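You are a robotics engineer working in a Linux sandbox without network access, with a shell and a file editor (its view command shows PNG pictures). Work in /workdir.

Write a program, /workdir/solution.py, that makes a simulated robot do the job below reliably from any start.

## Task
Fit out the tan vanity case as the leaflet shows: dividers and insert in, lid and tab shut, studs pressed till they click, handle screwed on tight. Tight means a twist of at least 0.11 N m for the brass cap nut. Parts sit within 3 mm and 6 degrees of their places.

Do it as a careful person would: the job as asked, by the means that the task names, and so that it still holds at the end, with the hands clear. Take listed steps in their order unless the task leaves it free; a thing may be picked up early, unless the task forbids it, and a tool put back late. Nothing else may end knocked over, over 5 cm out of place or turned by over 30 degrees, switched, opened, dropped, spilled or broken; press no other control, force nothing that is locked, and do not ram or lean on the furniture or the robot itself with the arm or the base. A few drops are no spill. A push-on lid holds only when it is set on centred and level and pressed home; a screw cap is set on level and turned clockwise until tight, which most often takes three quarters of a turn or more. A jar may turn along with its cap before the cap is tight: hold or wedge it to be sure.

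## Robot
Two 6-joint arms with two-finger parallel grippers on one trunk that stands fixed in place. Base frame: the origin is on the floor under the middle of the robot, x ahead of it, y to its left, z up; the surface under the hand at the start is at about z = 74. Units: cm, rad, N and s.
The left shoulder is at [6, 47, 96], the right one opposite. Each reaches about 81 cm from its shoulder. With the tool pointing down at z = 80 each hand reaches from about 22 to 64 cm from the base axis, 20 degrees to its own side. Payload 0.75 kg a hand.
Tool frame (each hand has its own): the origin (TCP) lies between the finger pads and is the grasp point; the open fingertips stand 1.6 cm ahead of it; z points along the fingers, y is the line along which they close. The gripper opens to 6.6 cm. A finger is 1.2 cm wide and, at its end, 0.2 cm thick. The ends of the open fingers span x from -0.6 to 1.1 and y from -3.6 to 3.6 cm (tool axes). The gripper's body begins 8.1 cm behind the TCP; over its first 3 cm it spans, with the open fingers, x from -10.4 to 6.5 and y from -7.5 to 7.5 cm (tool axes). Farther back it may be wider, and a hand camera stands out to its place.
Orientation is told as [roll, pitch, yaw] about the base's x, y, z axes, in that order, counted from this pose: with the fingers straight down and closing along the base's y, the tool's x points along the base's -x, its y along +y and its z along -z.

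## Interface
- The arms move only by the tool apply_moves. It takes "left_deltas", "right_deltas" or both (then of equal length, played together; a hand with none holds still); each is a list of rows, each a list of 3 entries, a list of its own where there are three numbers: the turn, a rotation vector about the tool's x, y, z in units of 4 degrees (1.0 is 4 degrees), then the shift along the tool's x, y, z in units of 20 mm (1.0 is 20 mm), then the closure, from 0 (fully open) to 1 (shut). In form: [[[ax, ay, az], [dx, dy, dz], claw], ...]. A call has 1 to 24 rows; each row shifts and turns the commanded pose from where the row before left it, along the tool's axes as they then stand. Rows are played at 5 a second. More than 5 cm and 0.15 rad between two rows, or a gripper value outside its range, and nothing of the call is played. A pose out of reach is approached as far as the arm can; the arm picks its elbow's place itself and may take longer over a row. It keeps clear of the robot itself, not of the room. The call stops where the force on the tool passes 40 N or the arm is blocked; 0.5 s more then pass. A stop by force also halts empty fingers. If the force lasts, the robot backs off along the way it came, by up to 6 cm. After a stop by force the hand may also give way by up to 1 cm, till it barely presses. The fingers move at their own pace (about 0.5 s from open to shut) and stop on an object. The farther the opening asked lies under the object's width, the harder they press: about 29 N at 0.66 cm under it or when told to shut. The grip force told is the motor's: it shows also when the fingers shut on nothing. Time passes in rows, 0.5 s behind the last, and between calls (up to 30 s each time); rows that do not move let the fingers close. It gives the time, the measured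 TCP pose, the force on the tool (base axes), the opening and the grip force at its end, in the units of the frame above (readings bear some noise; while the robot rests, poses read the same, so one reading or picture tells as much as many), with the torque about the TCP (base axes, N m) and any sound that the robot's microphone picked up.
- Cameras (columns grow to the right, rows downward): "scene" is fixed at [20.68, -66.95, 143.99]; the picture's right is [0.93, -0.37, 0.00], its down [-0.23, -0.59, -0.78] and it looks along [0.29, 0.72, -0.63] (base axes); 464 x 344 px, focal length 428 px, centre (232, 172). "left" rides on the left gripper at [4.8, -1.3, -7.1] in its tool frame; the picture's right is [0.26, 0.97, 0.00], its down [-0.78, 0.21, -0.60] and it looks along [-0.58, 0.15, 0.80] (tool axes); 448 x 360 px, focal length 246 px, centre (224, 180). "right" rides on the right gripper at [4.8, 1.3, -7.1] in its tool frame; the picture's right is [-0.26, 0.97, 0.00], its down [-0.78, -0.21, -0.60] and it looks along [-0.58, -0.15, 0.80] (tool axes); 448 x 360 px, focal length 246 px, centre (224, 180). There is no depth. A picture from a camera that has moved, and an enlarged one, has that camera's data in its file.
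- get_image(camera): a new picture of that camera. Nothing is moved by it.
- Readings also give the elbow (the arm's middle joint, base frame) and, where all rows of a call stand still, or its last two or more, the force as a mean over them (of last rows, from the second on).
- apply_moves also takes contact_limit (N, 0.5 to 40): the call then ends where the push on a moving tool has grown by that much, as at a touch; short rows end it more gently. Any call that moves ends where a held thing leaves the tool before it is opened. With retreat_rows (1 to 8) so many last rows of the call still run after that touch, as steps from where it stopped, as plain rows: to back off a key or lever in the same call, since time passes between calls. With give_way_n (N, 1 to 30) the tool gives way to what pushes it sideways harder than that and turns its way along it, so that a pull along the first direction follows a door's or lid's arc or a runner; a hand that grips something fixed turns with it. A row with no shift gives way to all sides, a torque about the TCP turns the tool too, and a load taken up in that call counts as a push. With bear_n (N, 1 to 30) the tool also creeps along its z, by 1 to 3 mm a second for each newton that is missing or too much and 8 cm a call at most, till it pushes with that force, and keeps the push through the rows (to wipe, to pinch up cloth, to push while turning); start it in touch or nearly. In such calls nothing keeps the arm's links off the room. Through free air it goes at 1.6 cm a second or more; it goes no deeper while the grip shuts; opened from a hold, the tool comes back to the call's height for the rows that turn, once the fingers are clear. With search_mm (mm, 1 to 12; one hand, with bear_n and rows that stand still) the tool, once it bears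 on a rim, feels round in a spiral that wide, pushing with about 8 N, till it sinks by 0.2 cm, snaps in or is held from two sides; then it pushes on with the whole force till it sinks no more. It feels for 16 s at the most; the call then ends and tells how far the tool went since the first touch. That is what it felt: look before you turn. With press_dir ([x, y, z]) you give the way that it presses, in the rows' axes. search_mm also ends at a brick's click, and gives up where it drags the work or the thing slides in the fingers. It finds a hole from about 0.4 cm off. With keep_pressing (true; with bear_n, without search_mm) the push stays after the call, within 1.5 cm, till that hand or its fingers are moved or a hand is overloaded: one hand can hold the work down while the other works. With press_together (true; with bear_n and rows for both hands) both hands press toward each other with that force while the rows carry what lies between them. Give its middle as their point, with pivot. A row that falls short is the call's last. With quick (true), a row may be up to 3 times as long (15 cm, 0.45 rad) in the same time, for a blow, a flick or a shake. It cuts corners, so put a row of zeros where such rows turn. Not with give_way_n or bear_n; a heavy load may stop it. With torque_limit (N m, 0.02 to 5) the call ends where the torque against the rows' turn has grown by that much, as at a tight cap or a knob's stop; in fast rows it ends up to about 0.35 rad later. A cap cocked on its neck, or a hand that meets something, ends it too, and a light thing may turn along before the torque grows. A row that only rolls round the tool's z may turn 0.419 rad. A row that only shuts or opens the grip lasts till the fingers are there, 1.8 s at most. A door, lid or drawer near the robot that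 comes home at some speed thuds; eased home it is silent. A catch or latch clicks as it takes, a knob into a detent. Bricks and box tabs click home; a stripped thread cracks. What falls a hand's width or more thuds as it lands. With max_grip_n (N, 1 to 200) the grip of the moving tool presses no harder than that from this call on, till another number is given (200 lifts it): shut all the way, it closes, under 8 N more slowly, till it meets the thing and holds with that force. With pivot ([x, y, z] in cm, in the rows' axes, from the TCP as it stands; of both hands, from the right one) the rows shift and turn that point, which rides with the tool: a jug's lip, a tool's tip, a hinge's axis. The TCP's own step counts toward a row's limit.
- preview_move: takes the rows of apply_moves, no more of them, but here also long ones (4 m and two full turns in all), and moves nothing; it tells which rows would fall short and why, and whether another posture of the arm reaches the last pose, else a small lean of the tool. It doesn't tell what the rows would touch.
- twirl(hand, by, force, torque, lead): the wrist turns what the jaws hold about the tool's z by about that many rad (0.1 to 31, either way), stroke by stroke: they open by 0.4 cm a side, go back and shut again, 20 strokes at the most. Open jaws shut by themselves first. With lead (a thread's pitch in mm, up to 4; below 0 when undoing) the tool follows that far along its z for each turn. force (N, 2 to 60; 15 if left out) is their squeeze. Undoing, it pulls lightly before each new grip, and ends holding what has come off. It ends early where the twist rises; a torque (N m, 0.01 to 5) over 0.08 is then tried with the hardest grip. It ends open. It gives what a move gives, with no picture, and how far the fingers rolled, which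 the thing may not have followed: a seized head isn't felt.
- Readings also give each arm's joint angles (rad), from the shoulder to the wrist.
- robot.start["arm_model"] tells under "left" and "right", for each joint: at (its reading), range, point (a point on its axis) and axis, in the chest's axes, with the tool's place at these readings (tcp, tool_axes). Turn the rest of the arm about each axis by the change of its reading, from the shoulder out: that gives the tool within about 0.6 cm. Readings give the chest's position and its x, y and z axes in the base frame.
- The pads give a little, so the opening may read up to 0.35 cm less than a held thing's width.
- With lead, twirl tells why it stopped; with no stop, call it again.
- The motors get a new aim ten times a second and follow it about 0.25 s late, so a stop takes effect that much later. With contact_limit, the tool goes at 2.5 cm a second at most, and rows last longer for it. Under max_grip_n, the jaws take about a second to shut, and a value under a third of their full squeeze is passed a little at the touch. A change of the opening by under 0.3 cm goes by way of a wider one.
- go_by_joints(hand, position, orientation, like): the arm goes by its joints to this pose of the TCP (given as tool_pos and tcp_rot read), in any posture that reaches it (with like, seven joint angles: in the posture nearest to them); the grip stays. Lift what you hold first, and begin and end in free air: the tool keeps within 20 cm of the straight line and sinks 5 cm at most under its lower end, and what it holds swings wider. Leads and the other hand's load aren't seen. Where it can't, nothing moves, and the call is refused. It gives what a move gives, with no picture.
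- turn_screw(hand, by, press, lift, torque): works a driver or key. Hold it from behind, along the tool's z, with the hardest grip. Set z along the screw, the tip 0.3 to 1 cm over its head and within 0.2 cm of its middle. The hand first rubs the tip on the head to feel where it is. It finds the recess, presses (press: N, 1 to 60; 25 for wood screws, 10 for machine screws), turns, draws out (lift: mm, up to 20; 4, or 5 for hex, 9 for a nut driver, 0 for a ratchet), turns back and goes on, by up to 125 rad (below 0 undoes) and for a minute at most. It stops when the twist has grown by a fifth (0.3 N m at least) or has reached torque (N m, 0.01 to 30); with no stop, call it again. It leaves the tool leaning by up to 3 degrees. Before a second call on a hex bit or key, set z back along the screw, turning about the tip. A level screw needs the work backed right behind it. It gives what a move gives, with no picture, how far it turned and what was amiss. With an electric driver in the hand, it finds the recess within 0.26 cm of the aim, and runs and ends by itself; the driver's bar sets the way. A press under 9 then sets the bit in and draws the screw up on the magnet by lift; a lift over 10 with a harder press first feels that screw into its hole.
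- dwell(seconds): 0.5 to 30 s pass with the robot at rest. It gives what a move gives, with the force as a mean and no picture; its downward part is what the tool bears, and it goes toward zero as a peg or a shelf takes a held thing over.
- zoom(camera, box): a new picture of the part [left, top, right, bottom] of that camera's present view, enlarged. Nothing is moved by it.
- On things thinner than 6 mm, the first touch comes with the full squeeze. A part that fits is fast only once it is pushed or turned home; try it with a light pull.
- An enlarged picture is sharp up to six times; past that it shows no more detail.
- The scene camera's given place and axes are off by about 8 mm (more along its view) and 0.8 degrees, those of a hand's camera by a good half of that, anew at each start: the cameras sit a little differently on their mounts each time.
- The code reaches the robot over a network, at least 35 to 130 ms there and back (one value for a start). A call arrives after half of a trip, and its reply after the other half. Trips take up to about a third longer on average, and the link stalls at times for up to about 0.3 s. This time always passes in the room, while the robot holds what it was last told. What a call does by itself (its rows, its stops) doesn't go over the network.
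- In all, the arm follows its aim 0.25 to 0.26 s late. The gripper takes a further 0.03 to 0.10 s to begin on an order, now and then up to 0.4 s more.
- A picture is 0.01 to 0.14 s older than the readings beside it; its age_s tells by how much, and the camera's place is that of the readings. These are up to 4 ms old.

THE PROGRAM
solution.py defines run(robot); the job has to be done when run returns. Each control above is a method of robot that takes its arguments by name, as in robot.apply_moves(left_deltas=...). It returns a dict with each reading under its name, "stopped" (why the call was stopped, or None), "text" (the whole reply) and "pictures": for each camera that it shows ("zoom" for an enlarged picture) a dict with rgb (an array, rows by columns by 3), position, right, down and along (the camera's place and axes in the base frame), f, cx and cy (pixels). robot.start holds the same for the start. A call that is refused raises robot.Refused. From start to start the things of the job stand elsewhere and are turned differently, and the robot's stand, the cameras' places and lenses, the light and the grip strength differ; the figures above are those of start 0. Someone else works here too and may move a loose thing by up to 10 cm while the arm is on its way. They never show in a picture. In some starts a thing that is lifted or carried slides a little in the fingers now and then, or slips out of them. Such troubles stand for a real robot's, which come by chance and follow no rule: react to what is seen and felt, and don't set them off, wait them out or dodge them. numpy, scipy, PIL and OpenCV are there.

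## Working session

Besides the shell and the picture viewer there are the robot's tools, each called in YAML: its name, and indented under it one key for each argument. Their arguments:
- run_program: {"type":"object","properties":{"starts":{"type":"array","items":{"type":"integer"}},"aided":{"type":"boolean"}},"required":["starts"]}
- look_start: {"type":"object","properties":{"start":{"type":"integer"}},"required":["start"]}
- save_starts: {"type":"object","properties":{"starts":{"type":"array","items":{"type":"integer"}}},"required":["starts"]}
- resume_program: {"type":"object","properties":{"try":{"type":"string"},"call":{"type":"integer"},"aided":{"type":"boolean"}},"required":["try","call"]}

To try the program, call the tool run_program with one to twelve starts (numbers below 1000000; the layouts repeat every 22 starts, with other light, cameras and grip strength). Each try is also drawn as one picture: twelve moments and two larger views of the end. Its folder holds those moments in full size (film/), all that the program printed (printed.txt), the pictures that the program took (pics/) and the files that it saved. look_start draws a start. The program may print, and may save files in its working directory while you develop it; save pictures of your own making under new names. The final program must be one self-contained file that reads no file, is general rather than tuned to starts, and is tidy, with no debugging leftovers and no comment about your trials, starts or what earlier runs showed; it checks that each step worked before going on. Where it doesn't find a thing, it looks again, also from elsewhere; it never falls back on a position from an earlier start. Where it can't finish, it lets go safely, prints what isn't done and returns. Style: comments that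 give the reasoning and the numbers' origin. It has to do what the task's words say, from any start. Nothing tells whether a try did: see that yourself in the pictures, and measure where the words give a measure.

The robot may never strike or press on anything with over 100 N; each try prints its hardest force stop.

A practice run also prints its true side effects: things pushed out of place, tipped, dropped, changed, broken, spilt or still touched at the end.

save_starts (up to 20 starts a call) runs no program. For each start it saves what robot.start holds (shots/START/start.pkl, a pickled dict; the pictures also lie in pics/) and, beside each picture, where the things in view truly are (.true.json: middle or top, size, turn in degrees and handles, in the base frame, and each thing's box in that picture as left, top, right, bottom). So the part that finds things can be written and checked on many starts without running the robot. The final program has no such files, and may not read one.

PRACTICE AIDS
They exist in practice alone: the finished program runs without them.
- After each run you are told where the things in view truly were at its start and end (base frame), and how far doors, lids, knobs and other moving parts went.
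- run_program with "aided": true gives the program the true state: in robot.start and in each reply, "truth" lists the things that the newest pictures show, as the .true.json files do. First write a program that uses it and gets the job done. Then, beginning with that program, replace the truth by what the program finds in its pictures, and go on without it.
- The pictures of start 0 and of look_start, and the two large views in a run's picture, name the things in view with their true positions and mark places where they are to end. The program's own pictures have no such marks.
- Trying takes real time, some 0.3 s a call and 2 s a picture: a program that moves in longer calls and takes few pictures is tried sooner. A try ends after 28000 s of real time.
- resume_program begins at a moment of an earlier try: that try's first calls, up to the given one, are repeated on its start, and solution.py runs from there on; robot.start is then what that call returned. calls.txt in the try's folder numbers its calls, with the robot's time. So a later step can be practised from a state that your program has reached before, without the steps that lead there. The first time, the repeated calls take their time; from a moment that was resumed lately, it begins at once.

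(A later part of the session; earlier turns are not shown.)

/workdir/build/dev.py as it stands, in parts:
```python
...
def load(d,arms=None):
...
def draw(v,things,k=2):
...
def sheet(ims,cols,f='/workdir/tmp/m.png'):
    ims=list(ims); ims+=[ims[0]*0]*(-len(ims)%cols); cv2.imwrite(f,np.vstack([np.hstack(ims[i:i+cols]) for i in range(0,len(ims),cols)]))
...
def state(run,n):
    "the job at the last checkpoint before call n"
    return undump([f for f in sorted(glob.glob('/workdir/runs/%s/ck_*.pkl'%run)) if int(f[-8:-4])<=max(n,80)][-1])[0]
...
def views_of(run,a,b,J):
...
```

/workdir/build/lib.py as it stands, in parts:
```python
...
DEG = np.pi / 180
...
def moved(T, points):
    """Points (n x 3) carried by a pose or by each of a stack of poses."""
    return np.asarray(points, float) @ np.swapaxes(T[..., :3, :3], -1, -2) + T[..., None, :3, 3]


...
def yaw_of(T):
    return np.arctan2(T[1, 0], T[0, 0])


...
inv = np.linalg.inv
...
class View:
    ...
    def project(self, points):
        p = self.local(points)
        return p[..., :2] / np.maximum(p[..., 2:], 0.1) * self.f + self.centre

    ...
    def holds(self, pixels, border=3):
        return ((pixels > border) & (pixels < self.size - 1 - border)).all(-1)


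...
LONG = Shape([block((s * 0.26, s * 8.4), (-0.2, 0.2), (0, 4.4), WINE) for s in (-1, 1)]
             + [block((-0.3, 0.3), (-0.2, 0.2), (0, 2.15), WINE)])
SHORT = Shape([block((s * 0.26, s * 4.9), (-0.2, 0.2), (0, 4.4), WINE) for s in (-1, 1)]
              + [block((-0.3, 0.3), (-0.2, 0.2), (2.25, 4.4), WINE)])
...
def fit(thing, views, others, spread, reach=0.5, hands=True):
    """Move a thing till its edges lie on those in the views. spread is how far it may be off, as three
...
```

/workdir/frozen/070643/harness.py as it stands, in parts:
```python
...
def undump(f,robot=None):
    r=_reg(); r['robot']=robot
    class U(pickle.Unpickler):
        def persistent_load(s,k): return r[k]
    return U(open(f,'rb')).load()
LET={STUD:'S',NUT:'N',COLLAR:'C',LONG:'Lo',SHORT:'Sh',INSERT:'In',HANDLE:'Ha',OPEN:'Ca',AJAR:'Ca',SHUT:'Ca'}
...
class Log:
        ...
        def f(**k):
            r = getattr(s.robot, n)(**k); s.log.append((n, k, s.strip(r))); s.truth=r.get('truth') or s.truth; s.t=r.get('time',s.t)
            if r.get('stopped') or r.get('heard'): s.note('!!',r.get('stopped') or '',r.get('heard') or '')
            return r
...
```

View /workdir/tmp/m.png

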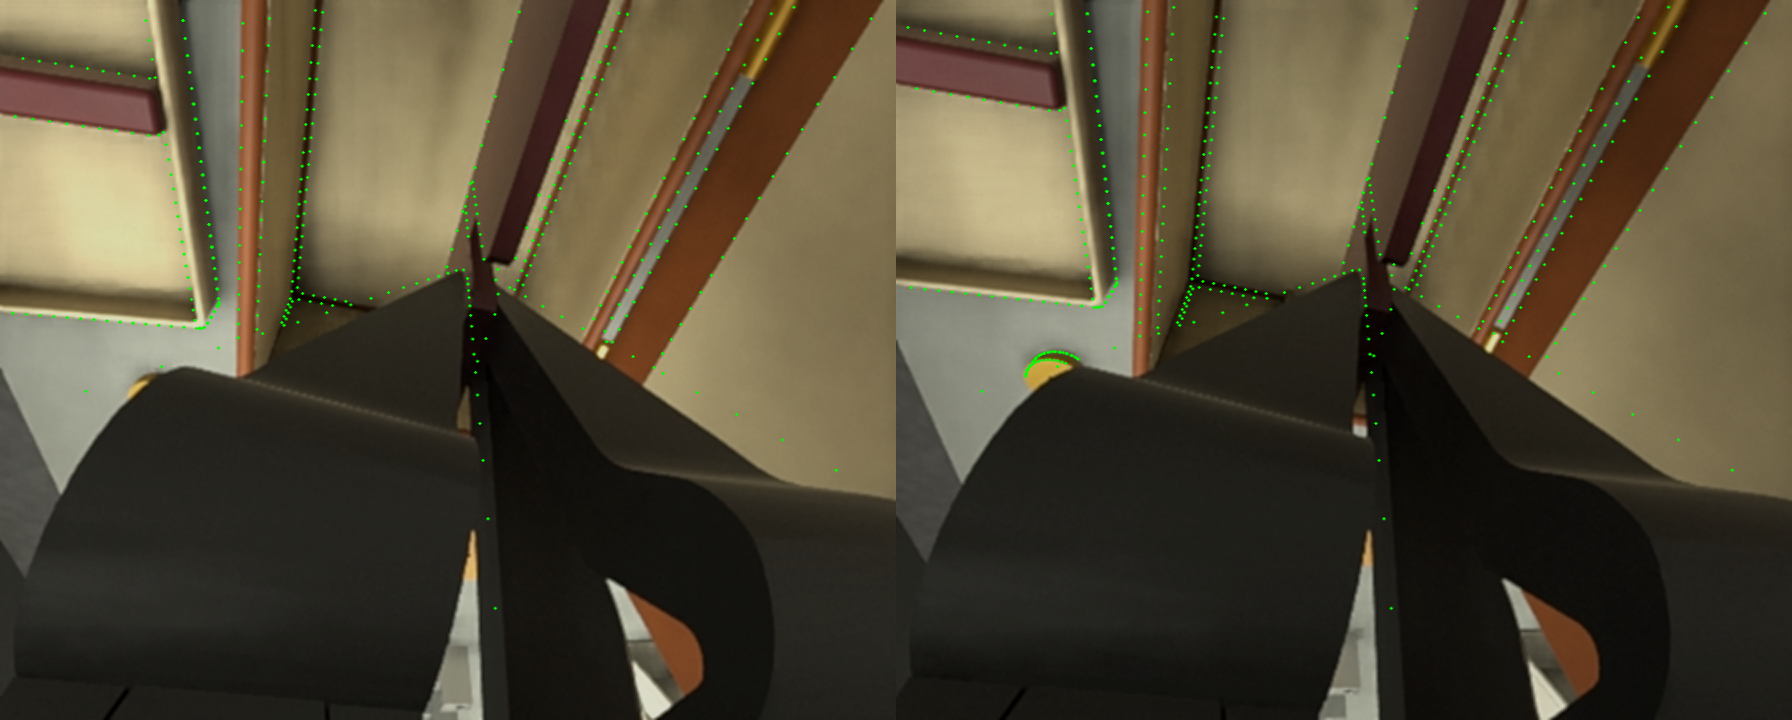

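```bash
cd /workdir; cat > tmp/t1.py <<'E'
from dev import *
ims=[]
for r,n in(('033_start13',115),('033_start13',128),('033_start12',100),('033_start15',100)):
    fs=sorted(glob.glob('/workdir/runs/%s/hold_*.pkl'%r)); fs=[f for f in fs if undump(f)[0].arm.load.shape is LONG]; f=min(fs,key=lambda f:abs(int(f[-8:-4])-n))
    v,things,tr,case=undump(f); A=v.arm; A.load.T=v.camera@inv(A.mount)@A.fingers@A.hold; ims.append(draw(v,[A.load],4)[:720,780:1330])
sheet(ims,4)
E
cd build; python - <../tmp/t1.py; cd ..; grep -h "hold.*Lo\[\|sits.*Lo\[" runs/03[23]_*/out.txt | grep -v " 8[02]\.[0-9]*\] " | cut -c1-170
```

```text
#145 274s hold [0.4 0.37 0.32 0.31 -0.08 -0.04] [-0.02 -0.19 -0.01] Lo[47.26 24.49 85.54] y-156.6 t4 (true [47.5 24.4 85.6] y23.0 t4)
#164 298s sits [0.4 0.39 0.39 0.02 0.02 0.13] [-0.13 0.14 0.48] 0.04 Lo[47.59 24.3 76.77] y-156.1 t0 (true [47.8 24.2 76.7] y24.0 t0)
#112 200s hold [0.37 0.31 0.26 0.25 0.28 -0.06] [-0.15 0.06 -0.04] Lo[48.65 30.2 85.6] y133.1 t4 (true [49.3 30 85.6] y-47.0 t4)
#126 214s hold [0.33 0.3 0.26 0.19 0.21 0.16] [-0.01 0.01 -0.01] Lo[48.66 30.05 79.92] y132.8 t4 (true [49.3 29.8 79.9] y-48.0 t4)
#134 228s sits [0.31 0.31 0.31 0.01 0.11] [-0.31 0.12 1.12] 0.24 Lo[48.64 29.99 76.86] y132.7 t0 (true [49.1 29.8 76.7] y-48.0 t0)
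#138 248s hold [0.38 0.3 0.27 0.3 0.25 -0.01] [-0.04 0.15 -0.09] Lo[28.69 17.58 85.99] y-83.3 t3 (true [29.1 17.6 86] y-83.0 t4)
#158 273s sits [0.57 0.54 0.22 0.03 0.04 0.19] [-0.51 -0.38 -0.21] 0.21 Lo[28.24 17.72 76.73] y-83.8 t0 (true [28.6 17.7 76.7] y-84.0 t0)
#113 205s hold [0.32 0.3 0.27 0.26 0.16 -0.06] [-0.04 0.03 -0.04] Lo[47.93 24.06 85.78] y0.3 t4 (true [47.6 23.9 85.8] y0.0 t4)
#125 218s hold [0.28 0.24 0.21 0.21 -0.07 -0.04] [-0.02 -0.01 -0.01] Lo[47.76 24.18 79.89] y0.1 t4 (true [47.4 24 79.9] y0.0 t4)
#132 231s sits [0.33 0.28 0.11 0.06 0.06] [0.42 0.06 -0.05] 0.36 Lo[47.93 24.06 76.7] y0.4 t0 (true [47.6 23.9 76.7] y0.0 t0)
#111 203s hold [0.39 0.34 0.31 0.31 -0.07 0] [-0.12 -0.11 0.01] Lo[46.43 22.12 85.79] y-24.2 t4 (true [46.8 21.8 85.8] y-24.0 t4)
#132 230s sits [0.41 0.37 0.35 0.03 0.03 0.16] [0.18 -0.25 -0.06] 0.33 Lo[46.54 21.83 76.7] y-24.0 t0 (true [46.9 21.5 76.7] y-25.0 t0)
#111 188s hold [0.41 0.38 0.34 0.38 -0.07 0.27] [0.26 -0.06 -0.06] Lo[50.12 29.35 85.76] y-37.2 t4 (true [50.5 29 85.8] y-37.0 t4)
#130 212s sits [0.33 0.33 0.28 0.04 0.07 0.09] [-0.51 0.47 0.06] 0.35 Lo[50.06 29.24 76.8] y-36.4 t0 (true [50.4 28.9 76.7] y-37.0 t0)
#140 261s hold [0.32 0.28 0.25 0.24 -0.07 -0.03] [0.02 0.02 -0.05] Lo[36.16 20.23 85.74] y-23.6 t3 (true [37 20.1 85.7] y-24.0 t3)
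#163 289s sits [0.42 0.29 0.26 0.03 0.17 0.18] [-0.33 -0.23 -0.38] 0.38 Lo[36.37 19.94 76.71] y-23.8 t0 (true [37.1 19.8 76.7] y-24.0 t0)
#118 218s hold [0.41 0.37 0.31 0.32 -0.07 -0.03] [-0.16 -0.06 -0.11] Lo[50.08 28.4 85.56] y24.2 t4 (true [50.1 27.7 85.6] y23.0 t4)
#141 245s sits [0.41 0.38 0.38 0.02 0.03 0.13] [-0.21 -0.01 0.12] 0.16 Lo[50.3 28.24 76.74] y24.2 t0 (true [50.2 27.6 76.7] y23.0 t0)
#144 257s hold [0.26 0.19 0.17 0.16 0.03 -0.02] [-0.07 0.07 -0.17] Lo[46.14 22.58 85.41] y-34.5 t5 (true [46 23.3 85.5] y-34.0 t5)
#165 286s sits [0.51 0.51 0.04 0.03 0.04 0.14] [-0.52 -0.13 -0.36] 0.04 Lo[46.53 22.24 76.68] y-34.4 t0 (true [46.3 23 76.7] y-34.0 t0)
#92 165s hold [0.48 0.46 0.38 0.41 0.3 0.31] [-0.02 0.01 -0.19] Lo[43.14 23.87 85.36] y86.1 t4 (true [43.4 24 85.5] y-94.0 t4)
#114 194s sits [0.66 0.66 0.32 0.28 0.26 0.24] [-0.08 0.09 -0.32] 0.25 Lo[43.22 23.84 76.67] y85.6 t0 (true [43.5 23.8 76.7] y-94.0 t0)
#141 242s hold [0.42 0.38 0.37 0.38 0.31 0.31] [-0.09 0.06 -0.11] Lo[50.3 27.98 85.41] y12.7 t4
#156 256s hold [0.43 0.39 0.35 0.35 0.29 0.3] [-0.04 -0.04 0.04] Lo[50.39 27.86 79.9] y12.5 t4
#163 267s sits [0.45 0.45 0.03 0.03 0.04] [0.13 -0.24 0.13] 0.26 Lo[50.53 27.7 76.78] y12.7 t0
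#115 213s hold [0.18 0.19 0.15 0.2 -0.09 -0.09] [1.49 2.37 0.86] Lo[37.96 10.38 85.16] y-96.1 t4
#196 343s hold [0.23 0.2 0.16 0.26 -0.08 -0.1] [1.2 2.1 1.65] Lo[37.94 10.02 85.45] y-95.1 t4
#217 369s sits [0.3 0.3 0.31 0.29 0.26 0.24] [0.4 -1.94 1.36] 2.50 Lo[37.86 9.82 76.89] y-97.4 t3
#229 391s sits [0.19 0.21] [0.86 -1.54 0.13] 2.43 Lo[37.95 9.78 76.74] y-96.9 t2
#146 277s hold [0.36 0.33 0.3 0.23 0.28 -0.07] [-0.25 0.26 -0.15] Lo[44.29 18.43 85.74] y179.5 t3
#159 290s hold [0.31 0.28 0.24 0.25 -0.03 0.12] [-0.06 -0.01 -0.02] Lo[44.19 18.3 80] y179.3 t4
#166 302s sits [0.5 0.5 0.31 0.03 0.03 0.09] [0.61 0.71 -0.6] 0.28 Lo[44.1 18.11 76.69] y179.3 t0
#111 196s hold [0.4 0.3 0.24 0.38 0.3 0.27] [0.03 0.15 -0.07] Lo[39.93 16.19 85.49] y-83.2 t4
#131 219s sits [0.52 0.43 0.42 0.02 0.03 0.11] [-0.08 0.21 -0.09] 0.37 Lo[40.14 16.03 76.69] y-83.5 t0
#137 242s hold [0.37 0.33 0.29 0.31 0.22 -0.04] [-0.03 0.09 -0.07] Lo[43.38 15.12 85.65] y-0.1 t3
#147 252s hold [0.33 0.29 0.25 0.27 0.18 0.07] [-0.01 0.01 -0.03] Lo[43.47 14.95 79.99] y0.0 t4
#154 263s sits [0.56 0.57 0.57 0.02 0.03 0.09] [-0.51 -0.09 -0.26] 0.16 Lo[43.37 14.78 76.74] y-0.2 t0
#113 208s hold [0.37 0.36 0.28 0.31 0.21 -0.07] [-0.17 0.34 -0.11] Lo[43.87 17.47 85.64] y-71.1 t3
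#134 235s sits [0.38 0.38 0.36 0.01 0.01 0.17] [-0.17 -0.15 0.17] 0.41 Lo[43.71 17.48 76.77] y-71.4 t0
#92 160s hold [0.38 0.32 0.24 0.27 0.21 -0.01] [-0.04 0.18 0.05] Lo[42.2 25.47 85.55] y-93.7 t4
#114 187s sits [0.65 0.62 0.2 0.09 0.1 0.09] [-0.88 -0.05 -1.21] 0.11 Lo[42.79 25.13 76.54] y-93.3 t0
#141 244s hold [0.35 0.31 0.27 0.3 0.21 -0.05] [-0.05 0.34 -0.29] Lo[32.41 13.98 85.73] y-0.3 t3
#158 265s sits [0.37 0.37 0.37 0.14 0.1 0.1] [-0.23 -0.07 0.6] 0.20 Lo[32.43 13.68 76.77] y-0.4 t0
#138 237s hold [0.37 0.34 0.28 0.32 -0.05 -0.02] [-0.01 -0.15 0.1] Lo[44.35 16.23 85.47] y0.1 t4
#159 263s sits [0.52 0.59 0.53 0.03 0.03 0.11] [0.41 0 -0.44] 0.24 Lo[44.49 16 76.75] y0.4 t0
#137 242s hold [0.39 0.36 0.32 0.33 -0.06 -0.04] [0.18 0.09 -0.03] Lo[48.12 27.31 85.58] y23.1 t4
#151 255s hold [0.4 0.36 0.32 0.22 -0.07 -0.04] [0.04 0.01 0.01] Lo[48.21 27.28 79.97] y23.2 t4
#158 267s sits [0.41 0.41 0.41 0.03 0.03 0.12] [0.05 0.27 0.74] 0.09 Lo[48.26 27.2 76.77] y23.2 t0
```

View /workdir/tmp/m.png

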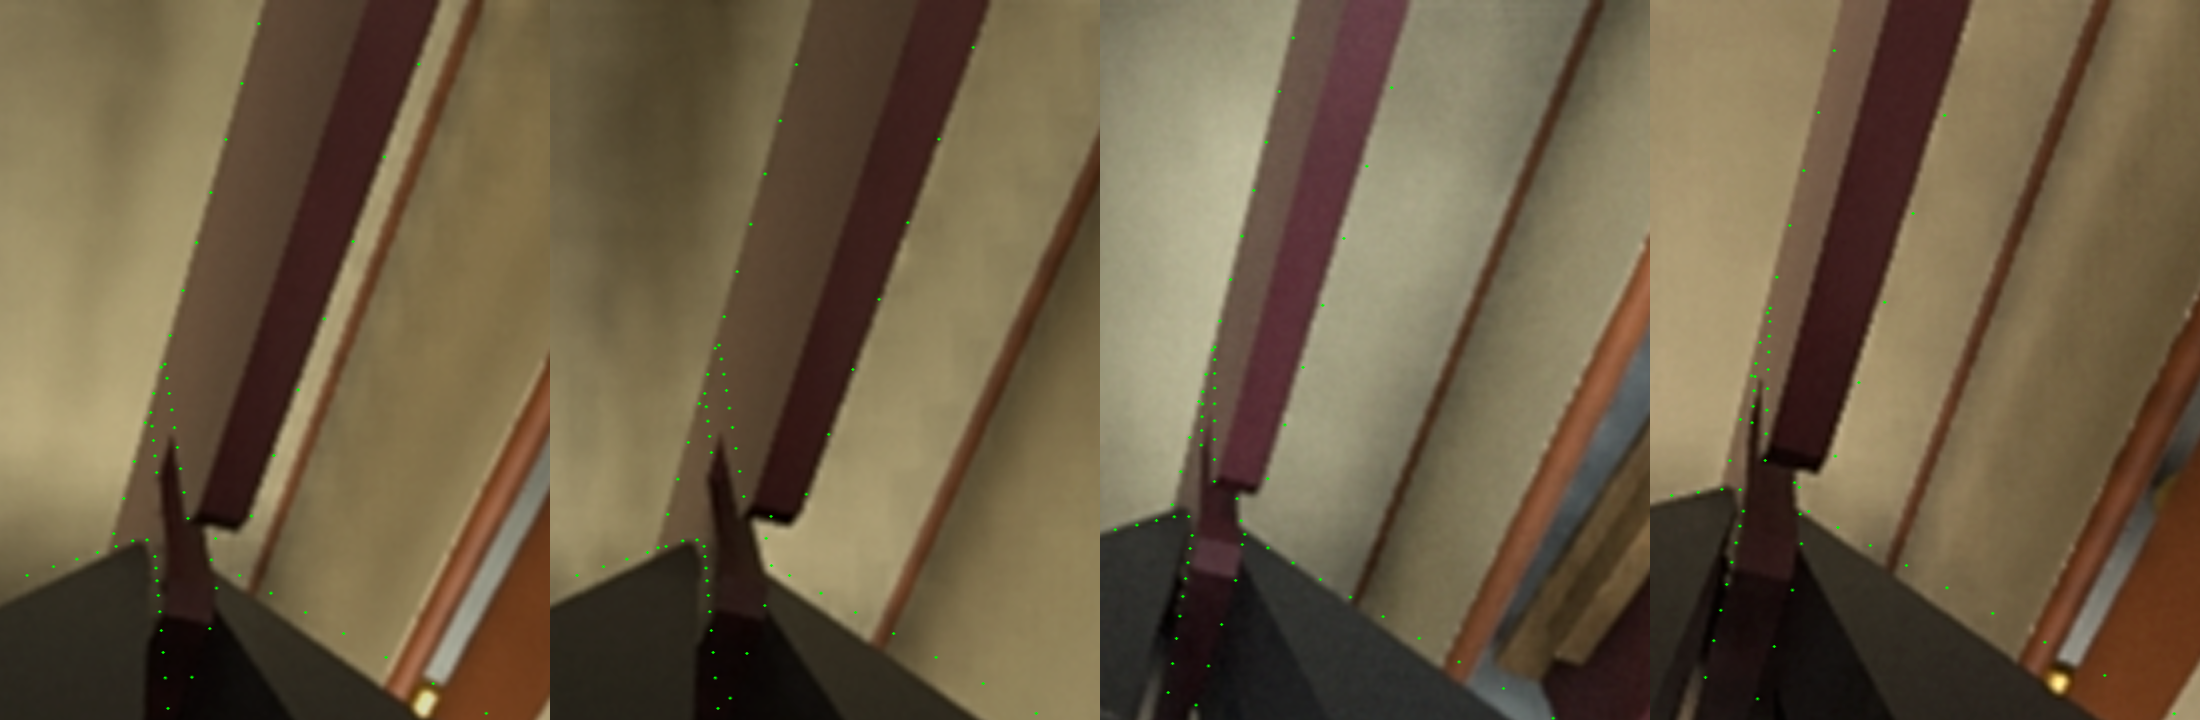

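```bash
cd /workdir; cat > tmp/t1.py <<'E'
from dev import *
for d in sorted(glob.glob('/workdir/runs/03[23]_*')):
    out=[]; last=None; k=0
    for f in sorted(glob.glob(d+'/hold_*.pkl'))[:10]:
        v,things,tr,case=undump(f); A=v.arm
        if A.load.shape not in(LONG,SHORT): continue
        k=k+1 if A.load.shape is last else 0; last=A.load.shape
        if k%3==0: out.append('| '+LET[last]); continue
        A.load.T=v.camera@inv(A.mount)@A.fingers@A.hold; b=case.T
        q=fit(case,[v],things,[0.15, 0.15, 0.04, 0.002, 0.002, 0.008], 0.4); D=inv(b)@case.T
        ends=moved(inv(case.T)@A.load.T,[(s*A.load.shape.corners[:,0].max(),0,0) for s in(-1,1)])[:,1*(last is LONG)]*10
        out.append('%.2f (%.1f %.1f %.1f) e%.1f,%.1f'%(q,*D[:2,3]*10,yaw_of(D)/DEG,*ends))
    print(d[-2:],*out)
E
cd build; python - <../tmp/t1.py
```

```text
23 | Lo 0.71 (-0.1 0.0 -0.0) e-0.2,-0.1 0.75 (0.1 0.1 -0.0) e0.2,0.3 | Sh 0.55 (0.3 -0.6 0.0) e-0.3,-0.4 0.36 (0.1 -0.9 -0.1) e0.2,-0.1
24 | Lo 0.74 (0.6 0.1 0.1) e-0.5,-0.9 0.82 (-0.0 0.1 0.0) e0.2,0.1 | Sh 0.66 (-0.0 0.1 -0.0) e0.9,0.8 0.71 (0.2 0.5 0.0) e-0.9,-0.6
26 | Lo 0.70 (0.4 0.4 -0.0) e-0.3,-0.4 0.70 (0.5 0.2 -0.0) e0.1,-0.4 | Sh 0.55 (0.5 -1.1 0.2) e0.1,0.8 0.32 (0.2 -1.1 -0.0) e-0.1,-0.5
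27 | Lo 0.68 (-0.8 -0.1 -0.2) e0.5,-1.0 0.71 (0.4 -0.4 -0.1) e0.1,0.1 | Sh 0.47 (-0.0 -0.4 -0.0) e-1.6,-1.4 0.34 (-0.1 -0.5 0.1) e1.6,1.6
28 | Lo 0.76 (-1.3 0.1 -0.2) e0.8,0.1 0.80 (-0.9 0.2 -0.2) e0.6,0.3 | Sh 0.61 (-0.0 -0.0 -0.0) e0.6,0.7 0.28 (0.0 0.1 -0.0) e0.7,1.0
29 | Lo 0.75 (0.0 0.0 -0.0) e0.1,0.2 0.76 (-0.0 0.0 0.0) e0.4,0.2 | Sh 0.60 (0.1 0.1 0.0) e1.0,1.2 0.22 (0.1 0.8 -0.0) e0.4,0.1
30 | Lo 0.75 (-0.1 0.1 -0.3) e-0.0,-0.6 0.77 (-0.1 -0.4 -0.1) e-0.2,0.1 | Sh 0.64 (0.3 -0.4 0.1) e-2.7,-2.5 0.68 (0.3 0.0 0.1) e-0.2,-0.3
31 | Lo 0.74 (-0.5 0.2 -0.1) e-0.6,-0.5 0.77 (-0.1 0.4 -0.1) e0.4,0.2 | Sh 0.60 (0.3 -0.7 0.1) e-0.5,-0.2 0.31 (-0.1 -1.0 0.0) e0.2,-0.3
32 | Lo 0.70 (0.2 -0.4 0.3) e1.3,0.3 0.65 (0.0 -0.3 0.1) e0.9,0.3 | Sh 0.74 (-0.2 -0.2 0.0) e-1.9,-1.9 0.29 (0.2 -0.4 0.0) e-0.5,-0.1
33 | Lo 0.78 (-3.0 -0.8 -0.2) e2.5,1.5 0.78 (-2.7 -0.7 -0.1) e0.0,-0.2 | Sh 0.74 (-0.4 -1.0 -0.2) e0.2,0.1 0.54 (0.1 0.7 -0.1) e0.6,0.9
12 | Lo 0.77 (-0.8 -0.2 -0.1) e1.4,0.1 0.81 (-0.0 -0.6 0.1) e0.1,0.3 | Sh 0.58 (0.2 -1.1 -0.0) e0.8,0.7 0.32 (-1.1 0.9 0.3) e-1.8,-2.3
13 | Lo 0.74 (0.7 -0.0 0.2) e-0.3,-0.0 0.78 (0.3 1.3 0.5) e0.6,-1.5 | Lo 0.73 (1.1 0.2 0.2) e0.7,0.6 0.78 (0.1 0.3 0.2) e1.7,0.4 | Sh 0.56 (0.2 0.2 -0.2) e-1.6,-1.3 0.38 (1.4 2.2 -0.4) e0.3,0.8 | Sh
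14 | Lo 0.69 (0.6 -0.4 0.0) e0.1,0.3 0.74 (0.5 -0.3 0.0) e-0.0,-0.0 | Sh 0.50 (0.5 -0.8 0.0) e-0.7,-1.1 0.27 (0.9 -1.2 0.2) e-0.7,-0.4
15 | Lo 0.78 (0.0 -0.1 0.1) e-0.2,-0.3 0.74 (-0.4 -0.1 0.1) e1.2,0.5 | Sh 0.71 (-0.0 -0.1 0.1) e3.2,2.3 0.74 (-0.1 0.0 0.1) e1.0,0.9
16 | Lo 0.80 (0.0 -0.0 -0.0) e-1.7,-1.8 0.84 (0.0 -0.3 0.0) e0.3,0.1 | Sh 0.69 (0.1 -0.1 0.0) e-2.7,-3.1 0.28 (0.1 -0.4 0.2) e-2.1,-2.2
17 | Lo 0.75 (-0.1 -0.1 -0.1) e0.3,-0.8 0.73 (-0.0 -0.2 0.0) e-0.2,-0.8 | Sh 0.64 (-0.2 -0.2 -0.4) e-0.5,0.9 0.30 (0.3 -0.3 -0.3) e-1.3,-0.7
18 | Lo 0.78 (-0.0 -0.1 0.0) e0.3,-0.9 0.79 (-0.6 -0.4 0.0) e0.9,0.6 | Sh 0.74 (-0.1 -0.3 0.0) e-0.9,-0.9 0.75 (-0.2 -0.3 0.1) e-0.3,-0.4
19 | Lo 0.83 (-0.0 0.0 -0.0) e-0.3,-0.5 0.84 (-0.0 0.0 -0.1) e-0.4,-0.0 | Sh 0.58 (-0.3 -0.6 0.0) e-0.8,-1.0 0.24 (-0.2 -0.4 0.0) e1.0,1.4
20 | Lo 0.75 (-0.3 0.1 -0.1) e-0.9,-1.7 0.78 (-0.4 -0.2 -0.1) e0.2,-0.2 | Sh 0.59 (-0.1 -0.2 -0.0) e-1.6,-0.9 0.31 (0.0 0.1 0.0) e-1.0,-1.0
21 | Lo 0.80 (-0.1 0.2 -0.2) e1.0,0.7 0.82 (-0.3 0.2 -0.1) e0.5,0.2 | Sh 0.70 (0.6 -2.5 -0.1) e-0.5,-0.4 0.40 (0.4 0.5 -0.1) e0.4,0.6
```

```bash
cd /workdir; cat src/10_arm.py
```

```text
# ---------------------------------------------------------------- arms

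JOINTS = [0, 1, 3, 4, 5, 6]           # the third of the seven listed joints is fixed
WIDEST = 6.6
TIP = shift(0.34, 0, 1.6)             # middle of the fingertips' ends in the tool frame
# Half the play that friction leaves between a joint and its aim, found by driving each joint slowly
# to and fro. The shoulder's is per cm of reach, since its friction grows with the load.
PLAY = np.array([2.0, 0.33, 4.5, 1.0, 1.5, 1.5]) * 1e-3
STIFFNESS = np.repeat([340, 45], 3)   # N m a rad, from the force read as an aim passes a contact
DROOP = 0.19e-3                       # the middle of the shoulder's play lies this far down, per cm of reach


class Arm:
    """One arm. q are joint angles as the motors read them; poses are where the fingertips truly are."""

    def __init__(self, robot, name):
        self.robot, self.name = robot, name
        model = robot.start["arm_model"][name]
        points = np.array(model["point"])
        self.shoulder = points[1] + robot.start["chest position"]
        self.sense = np.sign(model["axis"][0][2])       # the arms mirror each other
        self.limits = np.array(model["range"])[JOINTS]
        upper = points[3] - points[1]
        self.upper, self.fore = norm(upper), norm(points[5] - points[3])
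        self.hand = norm(model["tcp"] - points[5])
        heading = rz(self.sense * model["at"][0])[:, 0]
        self.crook = np.arctan2(upper @ heading, upper[2]) - model["at"][1]
        self.offset, self.sag, self.base = np.zeros(6), np.zeros(3), np.eye(4)
        self.read(robot.start)
        self.told_mount = inv(self.chain(self.q)[2]) @ told_camera(robot.start["pictures"][name])
        self.mount, self.fingers, self.white = self.told_mount, TIP, None
        self.resync()
        self.opening, self.heard = WIDEST, ""
        self.load, self.hold = None, None               # the thing in the fingers, and its pose in their frame

    def chain(self, q):
        """Elbow, wrist and TCP pose of the ideal arm."""
        R = rz(self.sense * q[..., 0])
        elbow = self.shoulder + self.upper * (R @ ry(q[..., 1] + self.crook))[..., 2]
        R = R @ ry(q[..., 1] + q[..., 2])
        wrist = elbow + self.fore * R[..., 2]
        R = R @ rz(self.sense * q[..., 3]) @ ry(q[..., 4]) @ rz(self.sense * q[..., 5])
        return elbow, wrist, pose(R, wrist + self.hand * R[..., 2])

    def unchain(self, T):
        """Joint angles of the ideal arm for TCP poses, elbow up; nan where they are out of reach."""
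        d = T[..., :3, 3] - self.hand * T[..., :3, 2] - self.shoulder
        heading, span = np.arctan2(d[..., 1], d[..., 0]), norm(d)
        with np.errstate(invalid="ignore"):
            rise = np.arccos((span ** 2 + self.upper ** 2 - self.fore ** 2) / (2 * span * self.upper))
            fall = np.arccos((span ** 2 + self.fore ** 2 - self.upper ** 2) / (2 * span * self.fore))
        line = np.arccos(d[..., 2] / span)
        lean, slope = line - rise - self.crook, line + np.nan_to_num(fall)
        W = np.swapaxes(rz(heading) @ ry(slope), -1, -2) @ T[..., :3, :3]
        side = np.where(W[..., 0, 2] < 0, -1, 1)        # keeps the forearm's roll within a quarter turn
        roll = np.arctan2(side * W[..., 1, 2], side * W[..., 0, 2])
        spin = np.arctan2(side * W[..., 2, 1], -side * W[..., 2, 0])
        bend = side * np.arccos(np.clip(W[..., 2, 2], -1, 1))
        s = self.sense
        return np.stack([s * heading, lean, slope - lean, s * roll, bend, s * spin], -1)

    def flex(self, q):
        """True minus read joint angles: fixed offsets, and a sag that grows with each pitch joint's lever."""
        out = np.sin(np.stack([q[..., 1] + self.crook, q[..., 1] + q[..., 2],
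                               q[..., 1] + q[..., 2] + q[..., 4]], -1))
        error = self.offset + np.zeros_like(q)
        error[..., [1, 2, 4]] += self.sag * (out @ [[1, 0, 0], [0.7, 1, 0], [0.2, 0.3, 1]] - [1.3, 1, 0])
        return error

    def tcp(self, q):
        return self.base @ self.chain(q + self.flex(q))[2]

    def tip(self, q=None):
        return self.tcp(self.q if q is None else q) @ self.fingers

    def solve(self, T):
        """Read joint angles that put the fingertips at the poses T; nan where the arm can't."""
        q = self.unchain(inv(self.base) @ T @ inv(self.fingers))
        q = q - self.flex(q - self.offset)
        low, high = self.limits[:, 0] + 0.06, self.limits[:, 1] - 0.06
        low[2] = 0.5                                    # a nearly straight elbow can't be steered
        return np.where(((q > low) & (q < high)).all(-1)[..., None], q, np.nan)

    def blend(self, q, T, joint_error, angle_error):
        """The joint angles that best agree with q and with a told TCP pose, whose position is good to 0.1 mm."""
        D = inv(T) @ self.chain(q + np.vstack([np.zeros(6), 1e-4 * np.eye(6)]))[2]
        miss = np.c_[D[:, :3, 3] / 0.01, turn_vector(D[:, :3, :3]) / angle_error]
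        A = np.vstack([(miss[1:] - miss[0]).T / 1e-4, np.eye(6) / joint_error])
        return q - np.linalg.lstsq(A, np.r_[miss[0], np.zeros(6)], rcond=None)[0]

    def read(self, reply):
        """Take in a reply. Its joints scatter by about 0.6 mrad and the tool's angles by 1.2."""
        self.reply = reply
        n = self.name
        told = pose(Rotation.from_euler("xyz", reply[n + "_tcp_rot"]).as_matrix() @ DOWN, reply[n + "_tool_pos"])
        self.q = self.blend(np.array(reply[n + "_joint angles"])[JOINTS], told, 0.6e-3, 1.2e-3)
        self.gap = reply[n + "_opening"]

    def reach(self, q):
        return norm((self.chain(q)[1] - self.shoulder)[..., :2])

    def aim_for(self, q, slack):
        """The aim that holds the joints at q, each at the place slack (-1 to 1) within its play."""
        lead = slack * PLAY
        lead[1] = (lead[1] - DROOP) * self.reach(q)
        return q + lead

    def resync(self):
        """After a stop, the robot's commanded pose is the measured one."""
        self.aim, self.command, self.slack = self.q.copy(), self.chain(self.q)[2], np.zeros(6)

    def strides(self, path):
        """Lengths of a joint path's steps at the tool, with 1 rad counted as 30 cm."""
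        T = self.chain(path)[2]
        D = inv(T[:-1]) @ T[1:]
        return np.maximum(norm(D[:, :3, 3]), 30 * norm(turn_vector(D[:, :3, :3])))

    def rows(self, aims):
        """The rows that take the commanded pose on through these joint aims."""
        rows = []
        for T in self.chain(aims)[2]:
            D = inv(self.command) @ T
            spin, way = np.round(turn_vector(D[:3, :3]) / (4 * DEG), 2), np.round(D[:3, 3] / 2, 2)
            self.command = self.command @ pose(turn(spin * 4 * DEG), way * 2)
            rows.append([spin.tolist(), way.tolist(), 1 - self.opening / WIDEST])
        self.aim = aims[-1].copy()
        return rows

    def call(self, rows, **options):
        try:
            self.read(self.robot.apply_moves(**{self.name + "_deltas": rows}, **options))
        except self.robot.Refused as refusal:
            self.resync()
            raise Setback("a move was refused: %s" % refusal)
        self.heard += str(self.reply.get("heard") or "")
        if self.reply["stopped"] or "out of reach" in self.reply["text"]:
            self.resync()
        return not self.reply["stopped"]

    def send(self, aims, **options):
        """Play joint aims, one a row. Tells whether all were played."""
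        aims = np.vstack([self.aim, aims])
        splits = (self.strides(aims) / 4.1).astype(int) + 1         # a row may go 5 cm and 0.15 rad
        aims = np.vstack([np.linspace(a, b, n + 1)[1:] for a, b, n in zip(aims, aims[1:], splits)])
        return all(self.call(self.rows(part), **options) for part in np.array_split(aims, -(-len(aims) // 24)))

    def play(self, aims, **options):
        if not self.send(aims, **options):
            raise Setback("the %s arm was stopped: %s" % (self.name, self.reply["stopped"]))

    @staticmethod
    def bounded(error):
        """So much of an aim's error as friction can explain. The rest comes from a touch, and must not add up."""
        most = np.array([8, 8, 12, 15, 15, 15]) * 1e-3
        return error.clip(-most, most)

    def aims_along(self, path, pace, fine=False):
        """Aims that follow a path of joint angles at up to pace cm a row. Each joint's aim leads it by
        its play, so that the arm keeps to the path in spite of friction. A fine move also carries on
        the error that the aim has at present, and goes in even steps; others ease in and out."""
        path = densify(np.vstack([self.q, path]))
        done = np.r_[0, np.cumsum(self.strides(path) / pace + 1e-6)]
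        steps = np.ones(max(round(done[-1]), 1)) if fine else np.r_[0.5, np.ones(int(done[-1])), 0.6, 0.25]
        marks = np.cumsum(steps) / steps.sum() * done[-1]
        trim = self.bounded(self.aim - self.aim_for(self.q, self.slack)) * fine
        aims, last = [], self.q
        for q in np.stack([np.interp(marks, done, joint) for joint in path.T], -1):
            moving = abs(q - last) > 1.5e-3
            self.slack, last = np.where(moving, np.sign(q - last), self.slack), np.where(moving, q, last)
            aims.append(self.aim_for(q, self.slack) + trim)
        return np.array(aims)

    def follow(self, path, pace=3.5):
        """A move through free air. The robot never tells its commanded pose, and rows only add to it. So what
        the move misses by corrects our idea of that pose: wholly if it is more than friction explains."""
        self.play(self.aims_along(path, pace))
        miss = self.strides(np.array([self.q, path[-1]]))[0]
        self.aim = self.aim + np.clip(miss, 0.3, 1) * (self.q - path[-1])
        self.command = self.chain(self.aim)[2]
        if miss > 0.7:
            note("missed", miss, (self.q - path[-1]) * 1e3)
            self.play(self.aims_along(path[-1:], 1.0))

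    def line(self, T, start=None):
        """Joint path for a straight move of the fingertips."""
        path = self.solve(between(self.tip() if start is None else start, T))
        if np.isnan(path[-1]).any():
            raise Setback("out of the %s arm's reach" % self.name)
        return path[~np.isnan(path[:, 0])]

    def glide(self, T, pace=0.5):
        """A short, fine, straight move."""
        self.play(self.aims_along(self.line(T), pace, fine=True))

    def jacobian(self):
        """Shift and turn of the fingertips, in base axes, for a radian of each joint."""
        return gap_between(self.tip(), self.tip(self.q + 1e-4 * np.eye(6))).T / 1e-4

    def nudge(self, T, rows=1):
        """A step of a few mm toward T. The shoulder moves in jerks, so it is left stuck in the middle of its
        play. The wrist has the least play and makes up for what the heavy joints leave; that tilts the tool
        by half a degree for 2 mm."""
        weights = 1 / np.array([0.02, 0.02, 0.1, 0.02, 0.02, 0.005])
        J, miss = self.jacobian() * weights[:, None], gap_between(self.tip(), T) * weights
        need = np.linalg.lstsq(J * [1, 0, 1, 1, 1, 1], miss, rcond=None)[0]
        need = np.linalg.lstsq(J * (abs(need) > [4e-3, 1, 2.5e-3, 0, 0, 0]), miss, rcond=None)[0].clip(-0.05, 0.05)
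        slack = np.where(abs(need) > 1.5e-3, np.sign(need), self.slack * [0.6, 0, 0.6, 1, 1, 1])
        aim = self.aim_for(self.q, self.slack)
        # Joints overshoot a little as they break loose, so the last few mrad are held back.
        aim += self.bounded(self.aim - aim) + need - 0.4 * need.clip(-4e-3, 4e-3) + 0.7 * (slack - self.slack) * PLAY
        aims = np.linspace(self.aim, aim, rows + 1)[np.r_[1:rows + 1, rows]]
        # The robot passes over changes under about 2 mm. So the shoulder's aim zigzags within its play,
        # which moves nothing.
        aims[:, 1] = self.aim_for(self.q, slack)[1] - 0.008 * (np.arange(rows, -1, -1) % 2)
        self.slack = slack
        self.play(aims)

    def close_in(self, T, attempt):
        """The shoulder joins in only if it is off by more than its jerks, and less readily each time."""
        if abs(self.solve(T)[1] - self.q[1]) > 0.006 + 0.003 * attempt:
            self.glide(T, 0.3)
        else:
            self.nudge(T)

    def settle(self, T, within=0.05, tries=8):
        for attempt in range(tries):
            if norm(gap_between(self.tip(), T) * [1, 1, 0.5, 0, 0, 4]) < within * (1 + attempt / 8):
                break
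            self.close_in(T, attempt)
        note("settle", attempt, gap_between(T, self.tip()) * [10, 10, 10, 57, 57, 57])

    def dip(self, T, depth):
        """From a few mm above the pose T, sink through it and on by depth. Only the shoulder turns, so the
        fingertips keep to one arc however it jerks; the wrist first sets them on the arc that meets T."""
        for attempt in range(7):
            swing = self.jacobian()[:, 1]
            height = np.clip(self.tip()[2, 3] - T[2, 3], 0.2, 0.7)
            start = shift(*swing[:3] / swing[2] * height) @ T
            if norm(gap_between(self.tip(), start) * [1, 1, 0.3, 0, 0, 3]) < 0.03 + 0.005 * attempt:
                break
            self.close_in(start, attempt + 1)
        note("dip", attempt, height, gap_between(start, self.tip()) * [10, 10, 10, 57, 57, 57])
        aim, self.slack[1] = self.aim.copy(), 1
        aim[1] = self.aim_for(self.q, self.slack)[1] - (height + depth) / swing[2]
        self.play(np.linspace(self.aim, aim, 6)[1:])

    def press(self, force, rows=4):
        """Bear straight down on what the fingertips, or what they hold, already touch."""
        yielding = -force * self.jacobian()[2] / 100 / STIFFNESS
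        self.slack = np.sign(yielding) * (abs(yielding) > 2e-3)
        self.play(np.linspace(self.aim, self.aim_for(self.q, self.slack) + yielding, rows + 1)[1:])

    def spin(self, angle, step, **options):
        """Turn the last joint alone, by step rad a row. Tells whether it went all the way."""
        count = min(int(abs(angle) / step) + 1, 24)
        units = round(angle / count / (4 * DEG), 2)
        rows = [[[0, 0, float(self.sense * units)], [0, 0, 0], 1 - self.opening / WIDEST]] * count
        self.aim[5] += count * units * 4 * DEG
        self.command = self.command @ pose(rz(self.sense * count * units * 4 * DEG))
        return self.call(rows, **options)

    def grip(self, opening, **options):
        self.opening = opening
        self.play(self.aim, **options)
        return self.gap


def densify(path, step=0.02):
    """The same joint path with no gap over step rad."""
    parts = [np.linspace(a, b, int(abs(b - a).max() / step) + 2)[1:] for a, b in zip(path, path[1:])]
    return np.vstack([path[:1]] + parts)


def between(A, B, step=0.7):
    """Poses along the straight way from A to B."""
    spin, way = turn_vector(B[:3, :3] @ A[:3, :3].T), (B - A)[:3, 3]
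    share = np.linspace(0, 1, int(max(norm(way), 12 * norm(spin)) / step) + 2)[:, None]
    return pose(turn(share * spin) @ A[:3, :3], A[:3, 3] + share * way)


def told_camera(picture):
    u, _, v = np.linalg.svd(np.c_[picture["right"], picture["down"], picture["along"]])
    return pose(u @ v, picture["position"])
```

```bash
cd /workdir; sed -n 81,84p build/dev.py; sed -n 112,130p build/dev.py; cat > tmp/t1.py <<'E'
from dev import *
r='033_start13'; J=state(r,101); V=views_of(r,130,176,J); ims=[]
for v in V[:8]:
    for s in(-1,1):
        p=moved(J.case.T,[(s*8.2,0,5)])[0]; u=v.project(p[None])[0]
        if v.holds(u[None])[0]:
            im=cv2.getRectSubPix(v.rgb[...,::-1].copy(),(90,90),tuple(map(float,u))); im=cv2.resize(np.clip(im*1.6,0,255).astype(np.uint8),None,fx=4.5,fy=4.5,interpolation=cv2.INTER_CUBIC); cv2.putText(im,'%d %d'%(v.n,s),(3,14),0,.5,(0,255,255)); ims.append(im)
sheet(ims[:8],4)
E
cd build; python - <../tmp/t1.py; cd ..; for d in runs/03[123]_*; do grep -m3 " worked" $d/out.txt | tail -1 | cut -d' ' -f3-; done
```

```text
def crop(v,p,h=3.5):
    u=v.project(p); s=v.f/v.local(p)[2]*h*2/150
    im=cv2.warpAffine(v.rgb[...,::-1],np.array([[s,0,u[0]-75*s],[0,s,u[1]-75*s]]),(150,150),flags=cv2.INTER_CUBIC|cv2.WARP_INVERSE_MAP); return np.clip(im*(150/v.arm.white.max()),0,255).astype(np.uint8)
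def mosaic(V,k=5):
def state(run,n):
    "the job at the last checkpoint before call n"
    return undump([f for f in sorted(glob.glob('/workdir/runs/%s/ck_*.pkl'%run)) if int(f[-8:-4])<=max(n,80)][-1])[0]
_logs={}
def views_of(run,a,b,J):
    "views of the calls a..b, through J's calibration"
    d='/workdir/runs/'+run
    if run not in _logs: _logs.clear(); _logs[run]=pickle.load(open(d+'/log.pkl','rb'))
    log=_logs[run]; fs=sorted((f for f in glob.glob(d+'/pics/*.png') if int(os.path.basename(f).split('_')[0])>0),key=lambda f:int(os.path.basename(f).split('_')[0]))
    idx=[i for i,(n,k,r) in enumerate(log) if i and r['pictures']]; V=[]
    for i,f in zip(idx,fs[len(fs)-len(idx):]):
        if a<=i<=b:
            n,k,r=log[i]; A=J.arms[k['camera']=='right']; A.read(next(x[2] for x in log[i::-1] if 'left_tool_pos' in x[2]))
            v=View(A,dict(list(r['pictures'].values())[0],rgb=cv2.imread(f)[...,::-1].copy())); v.n=i; v.truth=r.get('truth'); V.append(v)
    return V
def notes(run,word):
    return [(int(l.split()[0][1:]),l) for l in open('/workdir/runs/%s/out.txt'%run) if l[0]=='#' and l.split()[2]==word]
def brief(t): return '%s%s t%d q%.2f'%(LET[kind_of(t)],t.middle.round(1),tilt_of(t.T)/DEG,t.quality) if t else '-'
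worked 0.05 [-0.01 -0.05 0.47 -0.09 0.27 -0.04] [-0.1, -1.3, 2.7]
worked -0.09 [0.15 1.1 -0.86 0.16 0.06 0.09] [-1.5, 1.6, 2.7]
worked -0.05 [-0.46 0.1 -0.45 -0.06 0.1 0.1] [1.5, 0.6, 2.6]
worked -0.05 [-0.95 -0.64 -0.4 0.01 0.32 -0.1] [-6.7, 2.3, 1.2]
worked -0.06 [0.09 0.38 -0.62 -0.01 0.01 0.03] [1.1, 0.0, 2.2]
worked -0.05 [1.22 -0.84 -0.58 0.03 -0.25 -0.02] [0.0, 0.0, 3.0]
worked 0.01 [0.39 -0.04 0.03 -0.13 -0.3 -0.03] [1.4, -2.0, 1.6]
worked -0.00 [0.3 -0.49 -0.01 0.05 0.11 -0.03] [1.4, -0.7, 1.8]
worked -0.01 [-0.45 0.01 -0.1 -0.05 -0.09 0.05] [0.2, -1.6, 3.1]
worked -0.09 [-1.26 0.33 -0.85 0.2 0.38 -0.06] [-2.9, 1.0, 2.1]
worked 0.06 [-0.04 -0.64 0.58 -0.14 0.04 -0.08] [1.6, -0.9, 2.0]
worked 0.06 [-0.43 0 0.57 0.01 0.06 0.04] [1.0, 0.3, 2.6]
worked 0.12 [0.29 -0.1 1.22 0.05 -0.06 -0.25] [1.0, -0.6, 3.2]
worked 0.01 [-0.03 -0.52 0.1 -0.19 -0.11 -0.04] [2.6, -1.5, 1.8]
worked 0.06 [-0.23 0.08 0.62 -0 -0.02 -0.14] [2.0, 0.1, 2.2]
worked 0.05 [-0.56 1.06 0.6 0.41 0.41 -0.01] [-0.6, 1.4, 2.0]
worked -0.14 [-0.81 0.03 -1.37 -0.01 0.18 0.05] [1.3, 0.1, 2.4]
worked 0.36 [0.7 -2.17 3.5 -0.43 -0.16 -0.17] [-1.7, 0.5, 10.6]
worked -0.03 [-0.48 0.22 -0.3 0.15 0.25 -0.01] [0.5, -1.5, 1.2]
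worked 0.04 [0.6 0.35 0.46 0.08 -0.19 -0.09] [1.0, -1.5, 2.9]
worked -0.02 [0.3 -0.33 -0.17 -0.07 -0.08 0.16] [1.7, -1.1, 2.4]
worked -0.00 [0.02 0.32 -0.03 0.04 -0.19 0.12] [0.0, -0.2, 2.7]
worked 0.08 [0.68 -0.26 0.78 -0.02 -0.26 -0.12] [1.6, -3.2, 3.2]
worked -0.02 [-0.45 -0.01 -0.23 -0.01 -0.1 -0.14] [1.3, -1.5, 1.9]
worked -0.02 [-0.14 -0.14 -0.16 -0.02 0 0.05] [0.3, -1.3, 2.2]
worked -0.00 [0.81 -0.43 -0.02 -0.1 -0.04 -0.15] [1.3, -0.7, 3.4]
```

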